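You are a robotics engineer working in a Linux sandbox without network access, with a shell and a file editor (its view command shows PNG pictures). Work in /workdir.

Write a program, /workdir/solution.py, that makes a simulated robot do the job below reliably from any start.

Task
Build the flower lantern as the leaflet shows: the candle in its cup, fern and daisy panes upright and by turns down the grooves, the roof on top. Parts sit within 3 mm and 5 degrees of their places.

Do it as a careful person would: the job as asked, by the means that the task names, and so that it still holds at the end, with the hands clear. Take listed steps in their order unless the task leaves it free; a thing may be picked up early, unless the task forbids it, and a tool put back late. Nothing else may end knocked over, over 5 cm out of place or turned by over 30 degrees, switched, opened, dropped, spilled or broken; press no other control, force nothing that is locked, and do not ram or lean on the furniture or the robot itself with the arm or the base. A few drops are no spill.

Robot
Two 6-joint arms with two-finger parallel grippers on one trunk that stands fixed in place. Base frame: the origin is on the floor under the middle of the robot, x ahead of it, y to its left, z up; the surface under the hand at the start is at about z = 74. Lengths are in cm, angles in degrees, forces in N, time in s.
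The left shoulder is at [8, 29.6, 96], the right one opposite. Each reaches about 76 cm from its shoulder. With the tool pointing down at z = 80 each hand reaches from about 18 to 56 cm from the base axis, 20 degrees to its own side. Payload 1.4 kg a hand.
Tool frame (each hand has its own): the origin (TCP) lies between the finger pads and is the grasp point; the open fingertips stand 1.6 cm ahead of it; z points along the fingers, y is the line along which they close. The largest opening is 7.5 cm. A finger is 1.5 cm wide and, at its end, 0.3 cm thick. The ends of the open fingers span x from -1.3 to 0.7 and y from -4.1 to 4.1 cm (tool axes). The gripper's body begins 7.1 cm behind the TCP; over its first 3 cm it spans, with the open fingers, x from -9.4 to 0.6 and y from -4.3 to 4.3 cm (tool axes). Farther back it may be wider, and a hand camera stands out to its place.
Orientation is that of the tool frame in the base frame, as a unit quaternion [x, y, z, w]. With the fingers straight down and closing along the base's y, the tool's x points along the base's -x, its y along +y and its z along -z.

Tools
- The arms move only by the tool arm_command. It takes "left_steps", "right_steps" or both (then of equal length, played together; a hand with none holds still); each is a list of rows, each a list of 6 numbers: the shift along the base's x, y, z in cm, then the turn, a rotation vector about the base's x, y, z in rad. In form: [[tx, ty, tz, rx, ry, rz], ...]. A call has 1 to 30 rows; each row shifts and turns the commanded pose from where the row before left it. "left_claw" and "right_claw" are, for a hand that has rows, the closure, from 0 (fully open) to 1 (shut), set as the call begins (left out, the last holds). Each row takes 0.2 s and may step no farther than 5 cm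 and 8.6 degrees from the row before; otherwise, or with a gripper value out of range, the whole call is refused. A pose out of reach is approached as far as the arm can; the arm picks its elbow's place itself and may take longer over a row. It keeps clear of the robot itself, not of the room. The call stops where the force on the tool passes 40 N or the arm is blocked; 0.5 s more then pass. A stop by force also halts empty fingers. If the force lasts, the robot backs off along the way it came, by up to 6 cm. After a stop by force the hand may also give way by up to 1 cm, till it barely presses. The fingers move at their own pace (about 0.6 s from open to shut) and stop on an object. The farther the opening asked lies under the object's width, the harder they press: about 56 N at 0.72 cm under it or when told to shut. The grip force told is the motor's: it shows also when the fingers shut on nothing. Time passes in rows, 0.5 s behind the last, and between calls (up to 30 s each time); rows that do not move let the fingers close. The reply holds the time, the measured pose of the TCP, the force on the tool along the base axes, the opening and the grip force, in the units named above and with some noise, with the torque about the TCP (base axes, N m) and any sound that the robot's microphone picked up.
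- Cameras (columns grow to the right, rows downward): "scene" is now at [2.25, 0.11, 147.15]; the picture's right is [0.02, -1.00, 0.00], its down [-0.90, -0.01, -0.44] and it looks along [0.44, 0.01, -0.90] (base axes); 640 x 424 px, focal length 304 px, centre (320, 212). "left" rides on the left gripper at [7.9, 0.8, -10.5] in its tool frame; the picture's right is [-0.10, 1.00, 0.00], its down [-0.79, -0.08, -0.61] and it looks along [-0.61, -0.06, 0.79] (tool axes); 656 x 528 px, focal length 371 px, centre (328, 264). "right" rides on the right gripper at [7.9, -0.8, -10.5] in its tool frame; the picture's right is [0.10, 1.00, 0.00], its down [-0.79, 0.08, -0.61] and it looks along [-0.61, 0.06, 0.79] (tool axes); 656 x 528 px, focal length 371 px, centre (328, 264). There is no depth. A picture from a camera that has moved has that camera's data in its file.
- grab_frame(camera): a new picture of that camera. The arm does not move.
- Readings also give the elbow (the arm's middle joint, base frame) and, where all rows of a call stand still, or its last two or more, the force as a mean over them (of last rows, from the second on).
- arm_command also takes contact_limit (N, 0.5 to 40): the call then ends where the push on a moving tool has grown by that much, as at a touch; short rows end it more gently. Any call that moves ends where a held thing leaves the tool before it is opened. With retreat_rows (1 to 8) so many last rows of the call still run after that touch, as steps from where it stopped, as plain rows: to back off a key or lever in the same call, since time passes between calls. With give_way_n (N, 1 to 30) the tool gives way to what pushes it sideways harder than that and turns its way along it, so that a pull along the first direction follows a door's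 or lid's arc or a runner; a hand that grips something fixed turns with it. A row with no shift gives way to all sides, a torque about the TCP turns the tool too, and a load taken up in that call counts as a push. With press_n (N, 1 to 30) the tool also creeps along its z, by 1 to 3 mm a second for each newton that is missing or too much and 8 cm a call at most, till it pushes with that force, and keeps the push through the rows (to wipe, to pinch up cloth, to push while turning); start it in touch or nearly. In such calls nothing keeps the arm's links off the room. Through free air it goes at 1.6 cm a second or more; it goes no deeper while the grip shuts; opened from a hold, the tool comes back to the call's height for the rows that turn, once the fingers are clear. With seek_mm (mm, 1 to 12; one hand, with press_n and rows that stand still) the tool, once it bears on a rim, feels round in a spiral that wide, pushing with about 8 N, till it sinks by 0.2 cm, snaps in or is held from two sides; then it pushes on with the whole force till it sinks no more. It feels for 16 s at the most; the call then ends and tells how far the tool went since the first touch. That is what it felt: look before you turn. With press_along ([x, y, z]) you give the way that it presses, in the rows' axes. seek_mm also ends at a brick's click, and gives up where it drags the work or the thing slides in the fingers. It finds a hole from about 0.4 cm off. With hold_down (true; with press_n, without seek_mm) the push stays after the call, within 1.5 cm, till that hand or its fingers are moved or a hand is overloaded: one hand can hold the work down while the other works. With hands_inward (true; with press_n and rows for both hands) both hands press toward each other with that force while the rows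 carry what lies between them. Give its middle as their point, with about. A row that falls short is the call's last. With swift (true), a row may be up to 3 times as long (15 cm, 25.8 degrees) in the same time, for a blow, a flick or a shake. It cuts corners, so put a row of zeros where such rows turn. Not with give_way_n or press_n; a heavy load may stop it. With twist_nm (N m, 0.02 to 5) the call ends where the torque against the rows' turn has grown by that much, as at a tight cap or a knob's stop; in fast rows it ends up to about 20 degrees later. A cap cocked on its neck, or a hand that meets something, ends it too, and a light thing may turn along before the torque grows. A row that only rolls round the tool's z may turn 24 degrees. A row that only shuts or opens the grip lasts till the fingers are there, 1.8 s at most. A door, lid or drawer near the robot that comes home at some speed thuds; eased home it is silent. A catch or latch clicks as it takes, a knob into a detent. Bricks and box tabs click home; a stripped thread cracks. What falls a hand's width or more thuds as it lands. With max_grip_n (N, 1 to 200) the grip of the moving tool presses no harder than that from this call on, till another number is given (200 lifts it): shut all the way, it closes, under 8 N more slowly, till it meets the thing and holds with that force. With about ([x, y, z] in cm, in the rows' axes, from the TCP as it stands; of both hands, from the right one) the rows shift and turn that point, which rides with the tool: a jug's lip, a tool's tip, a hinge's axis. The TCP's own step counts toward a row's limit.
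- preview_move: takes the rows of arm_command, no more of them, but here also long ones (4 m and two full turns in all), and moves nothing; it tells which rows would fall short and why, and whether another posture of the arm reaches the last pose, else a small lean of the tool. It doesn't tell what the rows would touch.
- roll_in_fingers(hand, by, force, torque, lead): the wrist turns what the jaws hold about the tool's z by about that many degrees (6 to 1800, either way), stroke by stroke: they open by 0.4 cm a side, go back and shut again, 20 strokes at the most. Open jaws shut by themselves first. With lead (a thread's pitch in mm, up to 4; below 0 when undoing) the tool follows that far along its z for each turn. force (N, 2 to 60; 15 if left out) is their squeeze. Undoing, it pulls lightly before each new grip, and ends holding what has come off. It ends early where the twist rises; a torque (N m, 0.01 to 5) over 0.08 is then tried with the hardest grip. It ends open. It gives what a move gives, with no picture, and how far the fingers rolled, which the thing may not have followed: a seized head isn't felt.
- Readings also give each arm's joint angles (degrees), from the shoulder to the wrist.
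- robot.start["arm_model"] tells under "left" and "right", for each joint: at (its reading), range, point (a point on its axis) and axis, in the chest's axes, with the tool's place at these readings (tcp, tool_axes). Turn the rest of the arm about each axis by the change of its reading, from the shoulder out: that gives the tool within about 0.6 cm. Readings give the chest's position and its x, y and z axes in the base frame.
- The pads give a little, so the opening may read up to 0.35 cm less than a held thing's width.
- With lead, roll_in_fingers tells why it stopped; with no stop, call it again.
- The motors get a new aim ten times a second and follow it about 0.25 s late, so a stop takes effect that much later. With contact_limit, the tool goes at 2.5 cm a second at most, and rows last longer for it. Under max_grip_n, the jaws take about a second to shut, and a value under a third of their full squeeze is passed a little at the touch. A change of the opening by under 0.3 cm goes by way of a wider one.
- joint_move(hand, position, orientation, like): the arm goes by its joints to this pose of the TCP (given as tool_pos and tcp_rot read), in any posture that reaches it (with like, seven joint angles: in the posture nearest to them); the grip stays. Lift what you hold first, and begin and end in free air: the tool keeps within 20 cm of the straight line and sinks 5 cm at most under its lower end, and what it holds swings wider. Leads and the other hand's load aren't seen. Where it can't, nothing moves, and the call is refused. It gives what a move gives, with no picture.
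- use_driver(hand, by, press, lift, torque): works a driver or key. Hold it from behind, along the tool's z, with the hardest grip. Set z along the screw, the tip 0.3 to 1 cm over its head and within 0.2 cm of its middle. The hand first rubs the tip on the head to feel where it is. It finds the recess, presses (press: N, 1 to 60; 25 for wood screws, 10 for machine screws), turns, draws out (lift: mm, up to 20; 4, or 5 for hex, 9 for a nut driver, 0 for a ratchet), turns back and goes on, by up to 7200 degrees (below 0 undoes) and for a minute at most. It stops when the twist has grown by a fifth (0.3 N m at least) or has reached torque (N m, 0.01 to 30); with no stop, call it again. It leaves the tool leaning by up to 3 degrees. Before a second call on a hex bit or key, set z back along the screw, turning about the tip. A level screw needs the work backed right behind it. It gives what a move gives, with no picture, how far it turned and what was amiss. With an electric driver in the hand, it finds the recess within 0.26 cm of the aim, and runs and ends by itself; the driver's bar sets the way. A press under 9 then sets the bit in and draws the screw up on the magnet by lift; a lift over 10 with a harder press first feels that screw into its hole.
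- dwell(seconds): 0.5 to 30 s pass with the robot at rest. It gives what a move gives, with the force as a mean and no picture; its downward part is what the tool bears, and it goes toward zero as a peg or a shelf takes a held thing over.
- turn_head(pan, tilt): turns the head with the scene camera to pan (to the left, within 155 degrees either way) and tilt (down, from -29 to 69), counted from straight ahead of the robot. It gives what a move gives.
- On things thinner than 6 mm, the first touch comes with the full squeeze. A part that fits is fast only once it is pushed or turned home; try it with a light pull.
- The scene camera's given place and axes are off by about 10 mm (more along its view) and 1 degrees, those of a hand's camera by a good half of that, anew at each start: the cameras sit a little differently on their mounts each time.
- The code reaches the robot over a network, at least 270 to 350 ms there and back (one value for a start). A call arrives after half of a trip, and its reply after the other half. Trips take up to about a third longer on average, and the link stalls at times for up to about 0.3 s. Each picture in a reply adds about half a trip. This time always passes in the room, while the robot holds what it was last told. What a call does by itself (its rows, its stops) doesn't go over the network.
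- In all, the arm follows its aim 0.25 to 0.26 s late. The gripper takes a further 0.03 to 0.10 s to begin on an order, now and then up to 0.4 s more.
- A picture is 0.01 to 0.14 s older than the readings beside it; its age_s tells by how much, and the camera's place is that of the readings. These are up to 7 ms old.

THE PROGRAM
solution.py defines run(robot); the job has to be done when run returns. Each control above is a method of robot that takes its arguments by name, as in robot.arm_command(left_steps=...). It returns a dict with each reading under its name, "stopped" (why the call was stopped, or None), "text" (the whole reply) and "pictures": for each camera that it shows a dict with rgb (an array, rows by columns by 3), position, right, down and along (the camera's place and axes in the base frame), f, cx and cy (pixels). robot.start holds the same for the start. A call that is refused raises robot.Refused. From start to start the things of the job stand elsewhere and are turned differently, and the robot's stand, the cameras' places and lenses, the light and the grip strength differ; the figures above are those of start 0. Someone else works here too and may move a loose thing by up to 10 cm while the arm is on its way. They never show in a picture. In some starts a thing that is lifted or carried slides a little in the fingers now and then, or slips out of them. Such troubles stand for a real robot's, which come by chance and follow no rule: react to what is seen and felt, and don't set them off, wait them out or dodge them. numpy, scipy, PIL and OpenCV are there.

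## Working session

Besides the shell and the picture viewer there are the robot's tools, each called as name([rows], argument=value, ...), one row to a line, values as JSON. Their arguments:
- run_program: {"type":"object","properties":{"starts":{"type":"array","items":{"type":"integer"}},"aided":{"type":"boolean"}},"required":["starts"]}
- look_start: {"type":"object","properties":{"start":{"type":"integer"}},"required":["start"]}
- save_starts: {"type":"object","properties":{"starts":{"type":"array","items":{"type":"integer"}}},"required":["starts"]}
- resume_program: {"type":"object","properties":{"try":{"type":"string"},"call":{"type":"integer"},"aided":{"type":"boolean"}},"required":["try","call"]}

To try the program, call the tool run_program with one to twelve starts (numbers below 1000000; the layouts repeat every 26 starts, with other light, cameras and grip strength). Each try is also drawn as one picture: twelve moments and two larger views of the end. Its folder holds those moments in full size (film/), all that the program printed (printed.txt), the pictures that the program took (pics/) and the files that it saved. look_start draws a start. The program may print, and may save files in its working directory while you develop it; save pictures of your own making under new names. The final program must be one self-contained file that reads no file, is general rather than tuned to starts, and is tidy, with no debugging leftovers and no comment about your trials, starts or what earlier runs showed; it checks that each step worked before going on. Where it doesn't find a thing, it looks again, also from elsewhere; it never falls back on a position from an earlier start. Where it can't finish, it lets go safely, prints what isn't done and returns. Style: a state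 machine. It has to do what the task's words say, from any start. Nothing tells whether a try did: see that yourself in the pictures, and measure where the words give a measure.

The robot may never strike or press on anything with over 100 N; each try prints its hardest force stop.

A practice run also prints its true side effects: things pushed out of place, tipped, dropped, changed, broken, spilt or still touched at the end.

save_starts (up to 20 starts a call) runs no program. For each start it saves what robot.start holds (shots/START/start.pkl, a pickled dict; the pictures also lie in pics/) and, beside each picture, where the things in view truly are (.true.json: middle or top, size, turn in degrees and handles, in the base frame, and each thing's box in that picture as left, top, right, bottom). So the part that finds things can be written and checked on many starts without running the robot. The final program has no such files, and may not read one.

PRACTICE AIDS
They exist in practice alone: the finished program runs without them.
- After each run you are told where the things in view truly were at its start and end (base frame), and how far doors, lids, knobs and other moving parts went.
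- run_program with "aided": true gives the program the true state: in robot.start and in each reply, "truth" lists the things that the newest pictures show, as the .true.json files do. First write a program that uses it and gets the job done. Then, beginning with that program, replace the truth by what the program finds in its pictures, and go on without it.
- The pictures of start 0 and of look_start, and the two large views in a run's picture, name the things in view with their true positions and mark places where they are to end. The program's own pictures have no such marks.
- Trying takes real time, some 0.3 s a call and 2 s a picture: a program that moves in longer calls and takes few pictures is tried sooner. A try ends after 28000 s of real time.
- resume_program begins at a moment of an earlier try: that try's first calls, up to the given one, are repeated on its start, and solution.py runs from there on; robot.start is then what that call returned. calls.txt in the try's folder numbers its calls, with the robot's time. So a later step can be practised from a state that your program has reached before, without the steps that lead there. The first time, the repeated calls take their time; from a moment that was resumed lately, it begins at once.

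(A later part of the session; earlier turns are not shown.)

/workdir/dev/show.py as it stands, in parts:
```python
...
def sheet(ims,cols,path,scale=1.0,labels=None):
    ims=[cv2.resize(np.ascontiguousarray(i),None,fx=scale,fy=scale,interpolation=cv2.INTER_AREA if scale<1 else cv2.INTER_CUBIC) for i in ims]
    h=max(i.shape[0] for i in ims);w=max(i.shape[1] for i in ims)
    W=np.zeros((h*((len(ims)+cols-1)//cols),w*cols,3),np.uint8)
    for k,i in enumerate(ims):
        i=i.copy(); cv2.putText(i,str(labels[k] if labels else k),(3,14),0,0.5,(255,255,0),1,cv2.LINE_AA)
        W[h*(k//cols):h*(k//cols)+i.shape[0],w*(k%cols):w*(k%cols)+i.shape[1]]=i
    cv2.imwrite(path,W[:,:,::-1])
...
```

```bash
cd /workdir && cat src/p5_scene.py src/p6_plan.py; cat solution.py; cat dev/build.py dev/devlog.py dev/tl.py dev/t7.py
```

```text
# ------------------------------------------------------------------------------- scene

class Scene:
    """The parts: what stands where, and finding them in pictures."""

    PERIOD = {"base": 60, "rack": 180, "candle": 12, "roof": 60}
    ENOUGH_EDGES = {"base": 80, "rack": 70, "candle": 25, "roof": 60}

    def __init__(self):
        self.belief = Belief()
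        self.pockets = [EITHER_PANE] * 6
        self.grooves = [None] * 6
        self.candle_in = False
        self.roof_on = False
        self.sighting = {}

    def shape(self, name):
        shape = Shape()
        if name == "base":
            shape.add(base_shape()).surround(9.8)
            if self.candle_in:
                shape.hide_behind(candle_shape(), shift(z=PLATE))
            for groove, kind in zip(GROOVES, self.grooves):
                if kind:
                    shape.add(pane_shape(kind, 0.05), groove, edges=False)
        elif name == "rack":
            shape.add(rack_shape()).surround(11.5)
            for pocket, kind in zip(POCKETS, self.pockets):
                if kind:
                    shape.add(pane_shape(kind, 0.35), pocket, edges=False)
        else:
            shape.add(candle_shape() if name == "candle" else roof_shape()).surround(3.4 if name == "candle" else 9.8)
        return shape

    def obstacles(self, apart_from=None):
        shape = Shape()
        for name in self.belief.known - {apart_from}:
            shape.hide_behind(self.shape(name), self.belief.place(name))
        return shape

    def as_seen(self, view, name, pose):
        """The thing's shape, with all that may stand between it and the camera."""
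        shape = self.shape(name).hide_behind(self.obstacles(name), inverse(self.belief.place(name)))
        if view.load:
            shape.hide_behind(view.load[0], inverse(view.mount @ pose) @ view.load[1])
        return shape

    def convincing(self, name, fit, support=0.6):
        return fit.support > support and fit.tint > 0.6 and fit.count >= self.ENOUGH_EDGES[name]

    def track(self, view, name):
        """Looks for a thing near its last place. Tells whether it is there."""
        pose, _, covariance = self.belief.expect(view, name)
        shape = self.as_seen(view, name, pose)
        fit = view.locate(shape, pose, covariance)
        if not self.convincing(name, fit, 0.68):
            nudged = view.locate(shape, pose, covariance + spread([0.8, 0.8, 0], [0, 0, 5]))
            if nudged.support > fit.support + 0.05 and self.convincing(name, nudged):
                fit = nudged
                self.belief.loosen(name, 0.8, 5)
        LOG('track',view,name,fit,pose,shape)
        if not self.convincing(name, fit):
            return False
        self.note(view, name, fit)
        return True

    def search(self, view, name):
        """Looks for a thing all over the picture. Tells whether it was found."""
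        table = inverse(self.belief.camera(view)) @ shift(z=TABLE_HEIGHT)
        shape, best = self.shape(name), Fit(table)
        for x, y, yaw in view.candidates(shape, table, self.PERIOD[name], 6):
            pose = table @ shift(x, y) @ turn("z", yaw)
            covariance = spread([1.2, 1.2, 0.8], [3.5, 3.5, 9])
            fit = view.refine(shape, pose, covariance, view.align(shape, pose, covariance))
            if self.convincing(name, fit, 0.68) and fit.support * fit.tint > best.support * best.tint:
                best = fit
            if best.support * best.tint > 0.68:
                break
        LOG('search',view,name,best,best.pose,shape)
        if not best.count:
            return False
        self.belief.put(name, self.belief.camera(view) @ best.pose)
        self.note(view, name, best)
        return True

    def note(self, view, name, fit):
        self.belief.learn(view, name, fit)
        self.sighting[name] = view, fit.pose

    def seen_at(self, name):
        """The thing's pose as its last picture shows it; true to that arm's model near that spot."""
        view, pose = self.sighting[name]
        return self.belief.camera(view) @ pose


# ---------------------------------------------------------------------------- planning

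class Part:
    """How one sort of part is gripped and set down."""

    def __init__(self, shape, width, opening, grip, tilts, above, mouth, play):
        self.shape, self.width, self.opening = shape, width, opening
        self.grip = grip          # the grasp point in the part's frame
        self.tilts = tilts        # the tool's tilts to choose from, the best first
        self.above = above        # this far over the grasp point the fingertips clear the part
        self.mouth = mouth        # how far over its seat the part enters what guides it
        self.play = play          # how far off it may be there, along its x and y

    def tool(self, tilt):
        return tool_at(self.grip, 0, tilt)


CANDLE = Part(candle_shape(), 2 * CANDLE_RADIUS, 6.2, (0, 0, 4.1), (23, 26, 20, 29), 4.6, 0.8, (0.09, 0.09))
PANE = Part(held_pane_shape(), PANE_THICKNESS, 3.0, (-0.7, 0, 9.0), (5, 10, 0, 15, -5, 20, -10, 25, -15),
            3.4, POST_TOP - PLATE, (0.09, 0.055))
ROOF = Part(roof_shape(), 2 * KNOB_RADIUS, 5.5, (0, 0, 4.8), (10, 15, 5, 20, 0, 25, 30, 35), 3.0, 0.5, (0.1, 0.1))
POST = Part(base_shape(), 2 * POST_RADIUS, 4.0, (0, 0, POST_TOP - 0.9), (15, 20, 10, 25, 5, 30, 0), 3.4, 0, (1, 1))
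HALF_TURNS = [np.eye(4), turn("z", 180)]
COMFORT = 6.0     # degrees off the joint limits beyond which a pose is no better


class Transfer:
    """One part's way, by one arm, from a place on one thing to a place on another."""

    def __init__(self, part, arm, grip, source, pickup, seat, pocket=None, groove=None):
        self.part, self.arm, self.grip = part, arm, grip
        self.source, self.pickup, self.seat = source, pickup, seat
        self.pocket, self.groove = pocket, groove


class Planner:
    """Chooses arms, grips and places that are within reach and clear of the other things."""

    def __init__(self, scene, arms):
        self.scene, self.arms = scene, arms

    def reach(self, arm, tool, rise):
        return min(COMFORT, arm.margin(tool), arm.margin(shift(z=rise) @ tool))

    def merit(self, arm, tool, rise, opening, solids):
        """Above 0 for a usable pose, and higher the easier it is."""
        margin = self.reach(arm, tool, rise)
        if margin < 2:
            return margin - 20
        points = carry(tool, hand_points(opening))
        room = min(clearance(points, solids), np.hypot(*points[:, :2].T).min() - 11, 0.8)
        if room < 0.15:
            return room - 10
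        return margin + 5 * room - abs(arm.joints_at(tool)[5]) / 100

    def best(self, arm, thing, places, grip, rise, opening, solids):
        """The best of the places on a thing, each a (pose, label), as (merit, pose, label)."""
        return max(((self.merit(arm, thing @ pose @ grip, rise, opening, solids), pose, label)
                    for pose, label in places), key=lambda option: option[0])

    def pickups(self, part, kind):
        if part is PANE:
            return "rack", [(POCKETS[k] @ half, k) for k in range(6) if self.scene.pockets[k] == kind
                            for half in HALF_TURNS]
        if part is CANDLE:
            return "candle", [(turn("z", 20 * k), None) for k in range(18)]
        return "roof", [(turn("z", 60 * k), None) for k in range(6)]

    @staticmethod
    def seats(part, groove):
        if part is PANE:
            return [(GROOVES[groove] @ half, groove) for half in HALF_TURNS]
        if part is CANDLE:
            return [(turn("z", 60 * k + 30) @ shift(z=PLATE), None) for k in range(6)]
        return [(turn("z", 60 * k) @ shift(z=ROOF_SEAT), None) for k in range(6)]

    def best_seat(self, part, arm, grip, groove):
        rise = POST_TOP if part is CANDLE else part.mouth + 1.2
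        return self.best(arm, self.scene.belief.place("base"), self.seats(part, groove), grip, rise,
                         part.width + 1.0, self.scene.obstacles().solids)

    def grips(self, part, kind):
        """The usable ways to pick the part up, as (merit, transfer)."""
        source, pickups = self.pickups(part, kind)
        thing, solids = self.scene.belief.place(source), self.scene.obstacles().solids
        for arm in self.arms.values():
            for rank, tilt in enumerate(part.tilts):
                for twist in (0, 20, 40) if part is ROOF else (0,):
                    grip = turn("z", twist) @ part.tool(tilt)
                    merit, pickup, pocket = self.best(arm, thing, pickups, grip, part.above + 3, part.opening, solids)
                    if merit > 0:
                        yield merit - 0.3 * rank, Transfer(part, arm, grip, source, pickup, None, pocket)

    def transfer(self, part, grips, groove=None):
        """The best whole transfer with one of these grips, as (merit, transfer), or None."""
        options = []
        for merit, plan in grips:
            fitness, seat, _ = self.best_seat(part, plan.arm, plan.grip, groove)
            if fitness > 0:
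                options.append((merit + fitness, Transfer(part, plan.arm, plan.grip, plan.source, plan.pickup,
                                                          seat, plan.pocket, groove)))
        return max(options, key=lambda option: option[0], default=None)

    def ease(self, base, needs):
        """The least joint margin among the placings still to come, with the base at this pose."""
        least = COMFORT
        for part, grips, groove in needs:
            rise = POST_TOP if part is CANDLE else part.mouth + 1.2
            margin = -99
            for (_, plan), (seat, _) in itertools.product(grips, self.seats(part, groove)):
                margin = max(margin, self.reach(plan.arm, base @ seat @ plan.grip, rise))
                if margin >= least:
                    break
            least = min(least, margin)
            if least < 0:
                break
        return least

    def base_move(self, needs, arms, bare_table):
        """The shortest move of the base that brings all that is to come within easy reach."""
        base, others = self.scene.belief.place("base"), self.scene.obstacles("base").solids
        outline = np.vstack([ring(6, 8.3, 1), ring(6, 7.2, 1) @ turn("z", 30)[:3, :3], ring(6, 7.6, 10)])
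        moves = [(math.hypot(x, y) + abs(yaw) / 8, shift(x, y) @ base @ turn("z", yaw))
                 for x in np.arange(-16, 5, 1.5) for y in np.arange(-15, 16, 1.5) for yaw in range(-24, 25, 12)]
        options = []
        for cost, goal in sorted(moves, key=lambda move: move[0]):
            if options and cost > options[0][0] + 5:
                break
            way = [blend(base, goal, share) for share in (1, 0.7, 0.4)]
            if min(clearance(carry(pose, outline), others) for pose in way) < min(1.0, clearance(carry(base, outline), others)):
                continue
            ease = self.ease(goal, needs)
            plan = ease > 3 and bare_table(goal) and self.post_grip(goal, arms)
            if plan:
                options.append((cost, ease, plan))
                if ease >= COMFORT:
                    break
        return max(options, key=lambda option: 2 * option[1] - option[0])[2] if options else None

    def post_grip(self, goal, arms):
        """How to take the base by a post and set it down at the goal."""
        base, own = self.scene.belief.place("base"), self.scene.shape("base").solids
        others, options = self.scene.obstacles("base").solids, []
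        for arm, k, heading, (rank, tilt) in itertools.product(arms, range(6), (90, -90), enumerate(POST.tilts)):
            grip = turn("z", 60 * k) @ shift(x=POST_CIRCLE) @ turn("z", heading) @ POST.tool(tilt)
            if clearance(carry(grip, hand_points(POST.width + 0.6)), own) > 0.15:
                merit = min(self.merit(arm, pose @ grip, POST.above + 3, POST.opening, others) for pose in (base, goal))
                options.append((merit - 0.3 * rank, Transfer(POST, arm, grip, "base", np.eye(4), goal)))
        merit, plan = max(options, key=lambda option: option[0], default=(0, None))
        return plan if merit > 0 else None

    def viewpoint(self, arm, point, distance, lowest, swing=0.0, tilt=15.0):
        """A tool pose from which the camera has the point above the fingertips."""
        options = []
        sight = arm.mount[:3, 3] + distance * np.array([-0.34, 0, 0.94])
        straight = heading_of(np.subtract(point[:2], (6, 30 * SIDE[arm.hand])))
        for aside, lean in itertools.product(range(-45, 46, 15), range(-10, 56, 5)):
            tool = tool_at(point, straight + swing + aside, lean) @ shift(*-sight)
            tool[2, 3] = max(tool[2, 3], lowest)
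            body = np.hypot(*carry(tool, hand_points(7.5))[:, :2].T).min()
            merit = min(arm.margin(tool), 4) + min(body, 13) - abs(aside) / 30 - abs(lean - tilt) / 15
            options.append((merit, tool))
        return arm.eased(max(options, key=lambda option: option[0])[1])


import sys; sys.path.append('/workdir/dev')
from tl import *
from devlog import LOG
FLIP=turn('z',180)
def run(robot):
    t0=time.time()
    sc=Scene();B=sc.belief;arms={h:Arm(robot,h,B) for h in SIDE};arm=arms['left']
    for h,a in arms.items(): print(h,a.calibrate(robot.start['pictures'][h]))
    arms['right'].travel(tool_at([25,-42,101],0,10),100)
    arm.travel(tool_at([28,18,102],0,12),100);v=arm.look()
    print(sc.search(v,'rack'),sc.search(v,'base'))
    for hd in (-50,25):
        c=(B.place('rack')[:3,3]+B.place('base')[:3,3])/2
        arm.travel(shift(*c)@turn('z',hd)@tool_at([-7,0,24],0,10),98);v=arm.look();sc.track(v,'rack');sc.track(v,'base')
    print('offsets',B.offsets('left'),'base',B.mean[12:19])
    used=set()
    for k in range(4):
        best=None
        for p in range(6):
            if not sc.pockets[p]: continue
            for t in range(-10,26,5):
                G=tool_at([-.7,0,9],0,t)
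                for f in(np.eye(4),FLIP):
                    m1=min(arm.margin(shift(z=z)@B.place('rack')@POCKETS[p]@f@G) for z in(0,7))
                    for g in(np.eye(4),FLIP):
                        m2=min(arm.margin(shift(z=z)@B.place('base')@GROOVES[k]@g@G) for z in(0,11.5))
                        c=min(m1,m2,6)*5-abs(t-5)
                        if best is None or c>best[0]: best=(c,POCKETS[p]@f,GROOVES[k]@g,G,p,t,m1,m2)
        _,pocket,groove,G,p,*info=best;print('PANE',k,p,np.array(info),'t',time.time()-t0)
        arm.open_to(3.0)
        arm.travel(shift(z=7)@B.place('rack')@pocket@G,90);sc.track(arm.look(),'rack')
        arm.move(shift(z=3.5)@sc.seen_at('rack')@pocket@G);sc.track(arm.look(),'rack')
        goal=sc.seen_at('rack')@pocket@G
        arm.move(shift(z=1)@goal,1);arm.move(goal,.5)
        print(' at grip',to_twist(inverse(goal)@arm.tool)*[10,10,10,57,57,57])
        arm.open_to(0);print(' width',arm.opening)
        sc.track(arm.look(),'rack')
        Gm=inverse(sc.seen_at('rack')@pocket)@arm.tool
        held=inverse(tool_at([Gm[0,3],0,Gm[2,3]],0,math.degrees(math.atan2(Gm[0,2],-Gm[2,2]))))
        sc.pockets[p]=None
        up=arm.tool;arm.move(shift(z=2.5)@up,.8);arm.move(arm.eased(shift(z=12.5)@up),2.5)
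        cov=seen_from(inverse(held),spread([.15,.08,.15],[.6,.7,.5]))
        def measure(v,held):
            pr=inverse(arm.mount)@held;f=v.locate(pane_shape(),pr,cov);LOG('held',v,'pane',f,pr,pane_shape());return arm.mount@f.pose
        measure(arm.look(),held)
        def look():
            v=arm.look();v.cover([np.vstack([rectangle([-2.8,-.2],[2.8,.2],z) for z in(0,10)])],inverse(arm.mount)@held,2);return sc.track(v,'base')
        at=lambda z:sc.seen_at('base')@groove@shift(z=POST_TOP-PLATE+z)@inverse(held)
        arm.travel(arm.eased(B.place('base')@groove@shift(z=12.2)@inverse(held)),96.5)
        held=measure(arm.look(),held);look()
        def err():
            E=inverse(sc.seen_at('base')@groove@shift(z=POST_TOP-PLATE))@arm.tool@held
            a,b=carry(E,[[-2.6,0,0],[2.6,0,0]]);return np.array([a[1],b[1],E[0,3],a[2],b[2]])*10
        for attempt in range(6):
            for z in(1.0,.55,.25):
                arm.move(at(z),.2)
            e0=err();look();e=err()
            f0=arm.force
            arm.move(at(-.5),.15,touching=True);e2=err()
            print(' try',attempt,'pre',e0.round(1),'seen',e.round(1),'after',e2.round(1),(arm.force-f0).round(0))
            if e2[3]<-2.5: break
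            arm.move(at(1.6),1)
        else:
            print('gave up');return
        look();print(' in',err().round(1))
        for z in(-3,-6,-9.3):
            arm.move(at(z),1,touching=True);print(' down',err().round(1),arm.force)
        look();print(' low',err().round(1))
        arm.open_to(2.0);sc.grooves[k]=EITHER_PANE;B.loosen('base',.2,1)
        arm.move(shift(z=6)@arm.tool);sc.track(arm.look(),'base')
    print('time',time.time()-t0)
import glob,sys
parts=sorted(glob.glob('/workdir/src/p*.py'))
src=''.join(open(p).read() for p in parts)
open('/workdir/dev/lib.py','w').write(src)
if 'final' in sys.argv: open('/workdir/solution.py','w').write(src.rstrip()+'\n')
import lib,pickle,cv2,numpy as np,os,time
from tl import draw
N=[0];REC=[];VERBOSE=[True]
def LOG(tag,view,name,fit,prior,shape):
    N[0]+=1;os.makedirs('ov',exist_ok=True)
    d=lib.to_twist(lib.inverse(prior)@fit.pose)*[10,10,10,57.3,57.3,57.3]
    if VERBOSE[0]: print(f'  [{N[0]}] {tag} {view.hand[0]} {name} s{fit.support:.2f} t{fit.tint:.2f} n{fit.count}',d.round(1))
    im=draw(view,[(shape,fit.pose)],2)
    cv2.imwrite(f'ov/{N[0]:03d}.jpg',im[:,:,::-1],[1,88])
    pickle.dump(dict(tag=tag,name=name,rgb=view.rgb,covered=view.covered,hand=view.hand,joints=view.joints,mount=view.mount,pose=fit.pose,prior=prior,support=fit.support),open(f'ov/{N[0]:03d}.pkl','wb'))
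lib.LOG=LOG
from lib import *
import pickle,json,time
from show import sheet
np.set_printoptions(precision=2,suppress=True,linewidth=200)
def campose(p): return frame(Rotation.from_matrix(np.array([p['right'],p['down'],p['along']]).T).as_matrix(),p['position'])
def readpose(r,h): return frame(Rotation.from_quat(r[h+'_tcp_rot']).as_matrix(),r[h+'_tool_pos'])
def draw(v,items,z=1):
    im=cv2.resize(v.rgb,None,fx=z,fy=z,interpolation=cv2.INTER_CUBIC)
    for sh,M in items:
        P,n=v.visible_edges(sh,M)
        if not len(P): continue
        uv=v.project(carry(M,P));_,w=v.nearest_edges(uv,n,1.0)
        for p,ww in zip(uv,w): cv2.circle(im,tuple((((p+.5)*z-.5)*16).astype(int).tolist()),14,(0,255,0) if ww>.4 else (255,0,0),-1,cv2.LINE_AA,4)
    return im
def tpose(t): return shift(*t['centre'][:2],74)@turn('z',t['yaw'])
from tl import *
import sys
class R: pass
for s in range(int(sys.argv[1]),26,2):
    r=R();r.start=pickle.load(open(f'/workdir/shots/{s}/start.pkl','rb'))
    T=[t for c in('scene','left','right') for t in json.load(open(f'/workdir/shots/{s}/pics/000_{c}.true.json'))['things']]
    g=lambda n:([t for t in T if t['name']==n]+[None])[0]
    sc=Scene();B=sc.belief;arms={h:Arm(r,h,B) for h in SIDE};pl=Planner(sc,arms)
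    P=list({tuple(t['centre']):t for t in T if t['name'].endswith('pane')}.values())
    rk=g('pane stand') or dict(centre=np.mean([p['centre'] for p in P],0),yaw=P[0]['yaw'])
    for n,t in(('base',g('lantern base')),('rack',rk),('candle',g('battery candle')),('roof',g('lantern roof'))): B.put(n,tpose(t))
    sc.pockets=[FERN,DAISY,DAISY,FERN,FERN,DAISY];t0=time.time()
    d=lambda o:'none' if o is None else f"{o[1].arm.hand[0]}{math.degrees(math.acos(-o[1].grip[2,2])):.0f}/{o[0]:.0f}"
    line=f'{s:2d} candle '+d(pl.transfer(CANDLE,list(pl.grips(CANDLE,None))));B.known.discard('candle');sc.candle_in=True
    G={k:list(pl.grips(PANE,k)) for k in(FERN,DAISY)};RG=list(pl.grips(ROOF,None))
    needs=[(PANE,G[(FERN,DAISY)[k%2]],k) for k in range(6)]+[(ROOF,RG,None)]
    e=pl.ease(B.place('base'),needs);line+=f' ease {e:.0f}'
    if e<3:
        m=pl.base_move(needs,arms.values(),lambda g:True)
        if m is None: line+=' NOMOVE'
        else:
            line+=f" move {m.arm.hand[0]} {(m.seat-B.place('base'))[:2,3]} {heading_of((inverse(B.place('base'))@m.seat)[:3,0]):.0f} ease {pl.ease(m.seat,needs):.0f}";B.put('base',m.seat)
    print(line,*[d(pl.transfer(p,gr,k)) for p,gr,k in needs],f'{time.time()-t0:.0f}s')
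```

View /workdir/start0/pics/000_scene.png

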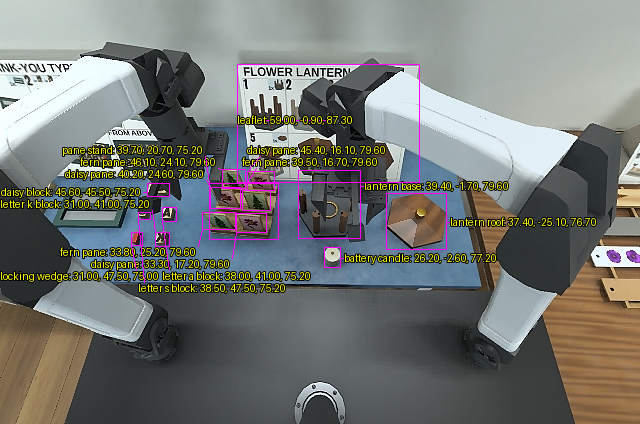

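```bash
cd /workdir && ls runs/009_start3 runs/009_start3/film; cat runs/009_start3/printed.txt | head -70; cat shots/0/pics/000_scene.true.json | head -c 3500; cat dev/show.py
```

```text
runs/009_start3:
calls.txt
film
film.png
ov
pics
printed.txt
solution.py

runs/009_start3/film:
00_0s.png
01_16s.png
02_35s.png
03_50s.png
04_68s.png
05_82s.png
06_100s.png
07_113s.png
08_137s.png
09_154s.png
10_184s.png
11_202s.png
left True
right True
  [1] search l rack s0.79 t0.79 n324 [0. 0. 0. 0. 0. 0.]
  [2] search l base s0.84 t0.94 n543 [0. 0. 0. 0. 0. 0.]
True True
  [3] track l rack s0.87 t0.90 n108 [ 0.6  3.  -0.6  0.2 -0.   0.3]
  [4] track l base s0.82 t0.95 n505 [-1.5  1.7 -1.1  0.2  0.4  0.2]
  [5] track l rack s0.78 t0.82 n330 [-1.  -2.3  1.8 -0.2 -0.1 -0.1]
  [6] track l base s0.84 t0.96 n524 [-0.1 -1.   0.1 -0.1 -0.1 -0.2]
offsets [ 0.01 -0.2   0.18  3.43 -0.38 -1.74] base [73.99 36.49  8.53 29.35 37.34 31.16 68.67]
PANE 0 0 [ 5.   29.47 19.48] t 29.149282217025757
  [7] track l rack s0.76 t0.82 n284 [ 1.   2.1  1.6  0.2 -0.1  0.2]
  [8] track l rack s0.77 t0.83 n254 [-0.1  0.9  1.1  0.3 -0.3 -0.1]
 at grip [ 0.75  0.17 -0.33 -0.19 -0.11  0.05]
 width 0.3
  [9] track l rack s0.73 t0.84 n211 [-0.7  0.5  1.2  0.1 -0.3 -0.2]
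  [10] held l pane s0.72 t0.00 n55 [ 0.4 -0.3 -0.8 -0.4  0.1 -0.1]
  [11] held l pane s0.92 t0.00 n55 [ 0.2 -0.1 -0.2 -0.3 -0.  -0. ]
  [12] track l base s0.82 t0.79 n519 [-1.4 -1.2  1.1 -0.3  0.4 -0.2]
  [13] track l base s0.80 t0.82 n529 [ 0.7 -0.2  1.  -0.3  0.3  0.2]
 try 0 pre [0.4 0.4 0.6 1.3 1.4] seen [-1.5 -1.8  0.6  1.2  1.2] after [-1.1 -1.1  0.5  0.2  0.3] [0. 1. 3.]
  [14] track l base s0.81 t0.81 n529 [-0.2 -0.2  0.8 -0.2  0.2  0. ]
 try 1 pre [-0.1 -0.1  0.8  2.7  2.8] seen [0.3 0.3 0.9 2.5 2.7] after [ 0.  -0.3  0.9 -5.6 -5.4] [1. 0. 1.]
  [15] track l base s0.80 t0.82 n515 [-1.  -0.8  0.8 -0.2  0.2 -0.1]
 in [ 0.8  0.7  0.6 -5.8 -5.6]
 down [ -0.7  -1.    0.6 -28.6 -28.4] [-0.5 -0.1  0.8]
 down [  0.5   0.5   0.4 -58.8 -58.7] [-0.3  0.2  0.8]
 down [ -0.3  -0.3   0.3 -91.7 -91.4] [ 0.6 -1.2  1. ]
  [16] track l base s0.75 t0.92 n436 [-1.  -0.2  0.5  0.   0.2  0. ]
 low [ -0.3  -0.5   0.8 -91.6 -91.2]
  [17] track l base s0.81 t0.84 n571 [-1.  -0.2  1.  -0.1  0.1 -0.1]
PANE 1 1 [ 5.   27.22 21.59] t 109.52522826194763
  [18] track l rack s0.87 t0.79 n146 [ 3.   3.  -0.7  0.4 -0.4  0.1]
  [19] track l rack s0.87 t0.83 n144 [ 2.   2.1 -0.6  0.3 -0.4 -0.1]
 at grip [-0.03 -0.26 -0.12 -0.1   0.04  0.15]
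 width 0.31
  [20] track l rack s0.85 t0.82 n126 [-0.1  0.8 -0.1  0.1 -0.2 -0.3]
  [21] held l pane s0.82 t0.00 n57 [ 0.7  0.1 -0.1 -0.2  0.2 -0.1]
  [22] held l pane s0.90 t0.00 n57 [ 0.8  0.  -0.2 -0.2 -0.  -0.1]
  [23] track l base s0.82 t0.92 n482 [ 0.3 -1.9  1.  -0.3 -0.1 -0. ]
  [24] track l base s0.82 t0.93 n495 [ 0.5 -0.6  0.1 -0.2 -0.   0.1]
 try 0 pre [ 0.1  0.  -0.5  2.9  2.8] seen [-0.4 -0.5 -0.8  3.5  3.4] after [ 1.3  1.4  0.  -7.  -6.9] [0. 0. 1.]
  [25] track l base s0.81 t0.94 n494 [ 1.5 -0.   0.2 -0.2 -0.1  0.2]
 in [ 1.   0.9 -0.9 -7.2 -7.1]
 down [  0.4   0.4   0.1 -29.5 -29.2] [ 0.4 -0.5  1. ]
 down [  0.5   0.6  -0.1 -59.5 -59.6] [ 0.2 -1.4  1.5]
 down [  0.5   0.4  -1.2 -92.3 -92.3] [-0.9 -0.3  1.5]
  [26] track l base s0.77 t0.96 n404 [-0.9 -0.2  0.3 -0.   0.  -0. ]
 low [  0.6   0.7   0.6 -92.6 -92.6]
  [27] track l base s0.80 t0.92 n523 [-1.  -0.9  0.7 -0.2 -0.1 -0.2]
PANE 2 2 [ 5.   33.22 21.93] t 173.23538970947266
  [28] track l rack s0.78 t0.86 n304 [ 0.8  1.5  0.3  0.3 -0.2  0. ]
  [29] track l rack s0.81 t0.84 n287 [-0.9  1.2 -0.3  0.3 -0.2 -0.1]
 at grip [ 0.46 -0.25  0.34 -0.05 -0.13  0.18]
 width 0.27
  [30] track l rack s0.80 t0.82 n288 [-0.1  1.2 -0.   0.1 -0.3 -0.1]
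  [31] held l pane s0.67 t0.00 n55 [-0.   0.  -0.3 -0.1  0.2 -0. ]
  [32] held l pane s0.92 t0.00 n55 [-0.8 -0.2  0.1 -0.3  0.2 -0. ]
  [33] track l base s0.80 t0.81 n456 [-1.7 -0.5  0.2 -0.   0.5  0.1]
  [34] track l base s0.79 t0.80 n449 [ 0.2  0.2  0.1 -0.1  0.4  0.4]
 try 0 pre [0.9 0.9 0.3 3.4 3.6] seen [-0.1 -0.4  1.3  3.6  3.7] after [ 0.3  0.3 -0.5 -3.2 -3.3] [ 0.  0. -1.]
  [35] track l base s0.79 t0.84 n449 [0.4 0.6 0.2 0.  0.3 0.3]
 in [ 0.1  0.1 -0.  -3.4 -3.3]
 down [ -0.1  -0.1   1.1 -28.6 -28.4] [-0.4  0.4 -0.5]
 down [ -0.5  -0.5  -0.2 -58.1 -58.1] [ 0.  -0.3  0.7]
 down [  0.1   0.1   1.  -91.2 -91.1] [-0.1 -0.5  1.2]
  [36] track l base s0.72 t0.89 n328 [-0.6 -0.5  0.8  0.   0.2  0.1]
 low [  0.2   0.3  -0.1 -91.8 -91.6]
  [37] track l base s0.77 t0.82 n487 [-0.4 -0.3  0.9 -0.   0.2  0. ]
PANE 3 3 [ 5.   32.37 17.59] t 238.40012216567993
{"time_s": 0.0, "things": [{"name": "lantern base", "centre": [39.4, -1.7, 79.6], "size": [16.6, 14.4, 11.3], "yaw": -88.0, "tilt": 0, "foot_top_z": [74.0, 85.3], "box": [298, 170, 360, 238]}, {"name": "battery candle", "centre": [26.2, -2.6, 77.2], "size": [3.8, 3.8, 6.4], "yaw": -22.0, "tilt": 0, "foot_top_z": [74.0, 80.4], "box": [324, 247, 340, 267]}, {"name": "fern pane", "centre": [33.8, 25.2, 79.6], "size": [5.6, 0.4, 10.0], "yaw": -95.0, "tilt": 2, "foot_top_z": [74.6, 84.6], "box": [202, 212, 235, 229]}, {"name": "daisy pane", "centre": [33.3, 17.2, 79.6], "size": [5.6, 0.4, 10.0], "yaw": -95.0, "tilt": 2, "foot_top_z": [74.6, 84.6], "box": [236, 213, 266, 232]}, {"name": "fern pane", "centre": [39.5, 16.7, 79.6], "size": [5.6, 0.4, 10.0], "yaw": -95.0, "tilt": 2, "foot_top_z": [74.6, 84.6], "box": [242, 190, 270, 210]}, {"name": "daisy pane", "centre": [40.2, 24.6, 79.6], "size": [5.6, 0.4, 10.0], "yaw": -95.0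, "tilt": 2, "foot_top_z": [74.6, 84.6], "box": [210, 187, 240, 208]}, {"name": "fern pane", "centre": [46.1, 24.1, 79.6], "size": [5.6, 0.4, 10.0], "yaw": -95.0, "tilt": 2, "foot_top_z": [74.6, 84.6], "box": [222, 169, 245, 188]}, {"name": "daisy pane", "centre": [45.4, 16.1, 79.6], "size": [5.6, 0.4, 10.0], "yaw": -95.0, "tilt": 2, "foot_top_z": [74.6, 84.6], "box": [247, 171, 274, 190]}, {"name": "lantern roof", "centre": [37.4, -25.1, 76.7], "size": [16.7, 14.4, 5.4], "yaw": -75.0, "tilt": 0, "foot_top_z": [74.0, 79.4], "box": [386, 193, 446, 249]}, {"name": "pane stand", "centre": [39.7, 20.7, 75.2], "size": [15.2, 14.8, 2.4], "yaw": -95.0, "tilt": 0, "foot_top_z": [74.0, 76.4], "box": [209, 183, 278, 239]}, {"name": "letter k block", "centre": [31.0, 41.0, 75.2], "size": [2.2, 3.0, 2.3], "yaw": -85.0, "tilt": 0, "foot_top_z": [74.0, 76.3], "box": [155, 232, 169, 246]}, {"name": "letter a block", "centre": [38.0, 41.0, 75.2], "size": [2.4, 3.0, 2.3], "yaw": -87.0, "tilt": 0, "foot_top_z": [74.0, 76.3], "box": [162, 207, 176, 221]}, {"name": "locking wedge", "centre": [31.0, 47.5, 75.0], "size": [1.2, 3.0, 2.1], "yaw": -90.0, "tilt": 0, "foot_top_z": [74.0, 76.0], "box": [131, 232, 142, 245]}, {"name": "letter s block", "centre": [38.5, 47.5, 75.2], "size": [2.0, 3.0, 2.3], "yaw": -95.0, "tilt": 0, "foot_top_z": [74.0, 76.3], "box": [138, 212, 150, 219]}, {"name": "daisy block", "centre": [45.6, 45.5, 75.2], "size": [5.0, 3.2, 2.3], "yaw": -88.0, "tilt": 0, "foot_top_z": [74.0, 76.3], "box": [147, 183, 169, 196]}, {"name": "leaflet", "centre": [59.0, -0.9, 87.3], "size": [42.0, 19.3, 26.5], "yaw": -90.0, "tilt": 0, "foot_top_z": [74.0, 100.5], "box": [237, 64, 419, 182]}]}import pickle,sys,numpy as np,cv2
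def sheet(ims,cols,path,scale=1.0,labels=None):
    ims=[cv2.resize(np.ascontiguousarray(i),None,fx=scale,fy=scale,interpolation=cv2.INTER_AREA if scale<1 else cv2.INTER_CUBIC) for i in ims]
    h=max(i.shape[0] for i in ims);w=max(i.shape[1] for i in ims)
    W=np.zeros((h*((len(ims)+cols-1)//cols),w*cols,3),np.uint8)
    for k,i in enumerate(ims):
        i=i.copy(); cv2.putText(i,str(labels[k] if labels else k),(3,14),0,0.5,(255,255,0),1,cv2.LINE_AA)
        W[h*(k//cols):h*(k//cols)+i.shape[0],w*(k%cols):w*(k%cols)+i.shape[1]]=i
    cv2.imwrite(path,W[:,:,::-1])
if __name__=='__main__':
    L=pickle.load(open(sys.argv[1],'rb'))
    sheet([l['pic']['rgb'] for l in L],7,'/tmp/a.png',0.36)
```

```bash
cd /workdir && python3 - <<'E'
import json,glob,collections
c=collections.Counter()
for s in range(26):
    T=[t for cam in('scene','left','right') for t in json.load(open(f'shots/{s}/pics/000_{cam}.true.json'))['things']]
    for t in T:
        if 'pane' in t['name'] or 'lantern' in t['name'] or 'candle' in t['name']: c[(t['name'],t['tilt'],tuple(t['foot_top_z']))]+=1
for k,v in sorted(c.items()): print(k,v)
E
ls runs/009_start3/pics | head -20; ls /tmp/*.png | head -50
```

```text
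('battery candle', 0, (74.0, 80.4)) 78
('daisy pane', 2, (74.6, 84.6)) 234
('fern pane', 2, (74.6, 84.6)) 234
('lantern base', 0, (74.0, 85.3)) 78
('lantern roof', 0, (74.0, 79.4)) 78
('pane stand', 0, (74.0, 76.4)) 69
000_left.json
000_left.png
000_right.json
000_right.png
000_scene.json
000_scene.png
004_left.json
004_left.png
007_left.json
007_left.png
009_left.json
009_left.png
013_left.json
013_left.png
016_left.json
016_left.png
021_left.json
021_left.png
024_left.json
024_left.png
/tmp/a.png
/tmp/b.png
/tmp/sheet0.png
/tmp/sheet1.png
/tmp/sheet2.png
/tmp/sheet_left.png
/tmp/sheet_right.png
```

```bash
cd /workdir && python3 - <<'E'
import cv2,glob,sys,numpy as np
sys.path.insert(0,'dev')
from show import sheet
f=sorted(glob.glob('runs/009_start3/pics/*_left.png'))
ims=[cv2.imread(x)[:,:,::-1] for x in f[1:4]]+[cv2.imread('runs/009_start3/film/11_202s.png')[:,:,::-1]]
sheet(ims,2,'/tmp/a.png',1.0)
E
```

```text
(no output)
```

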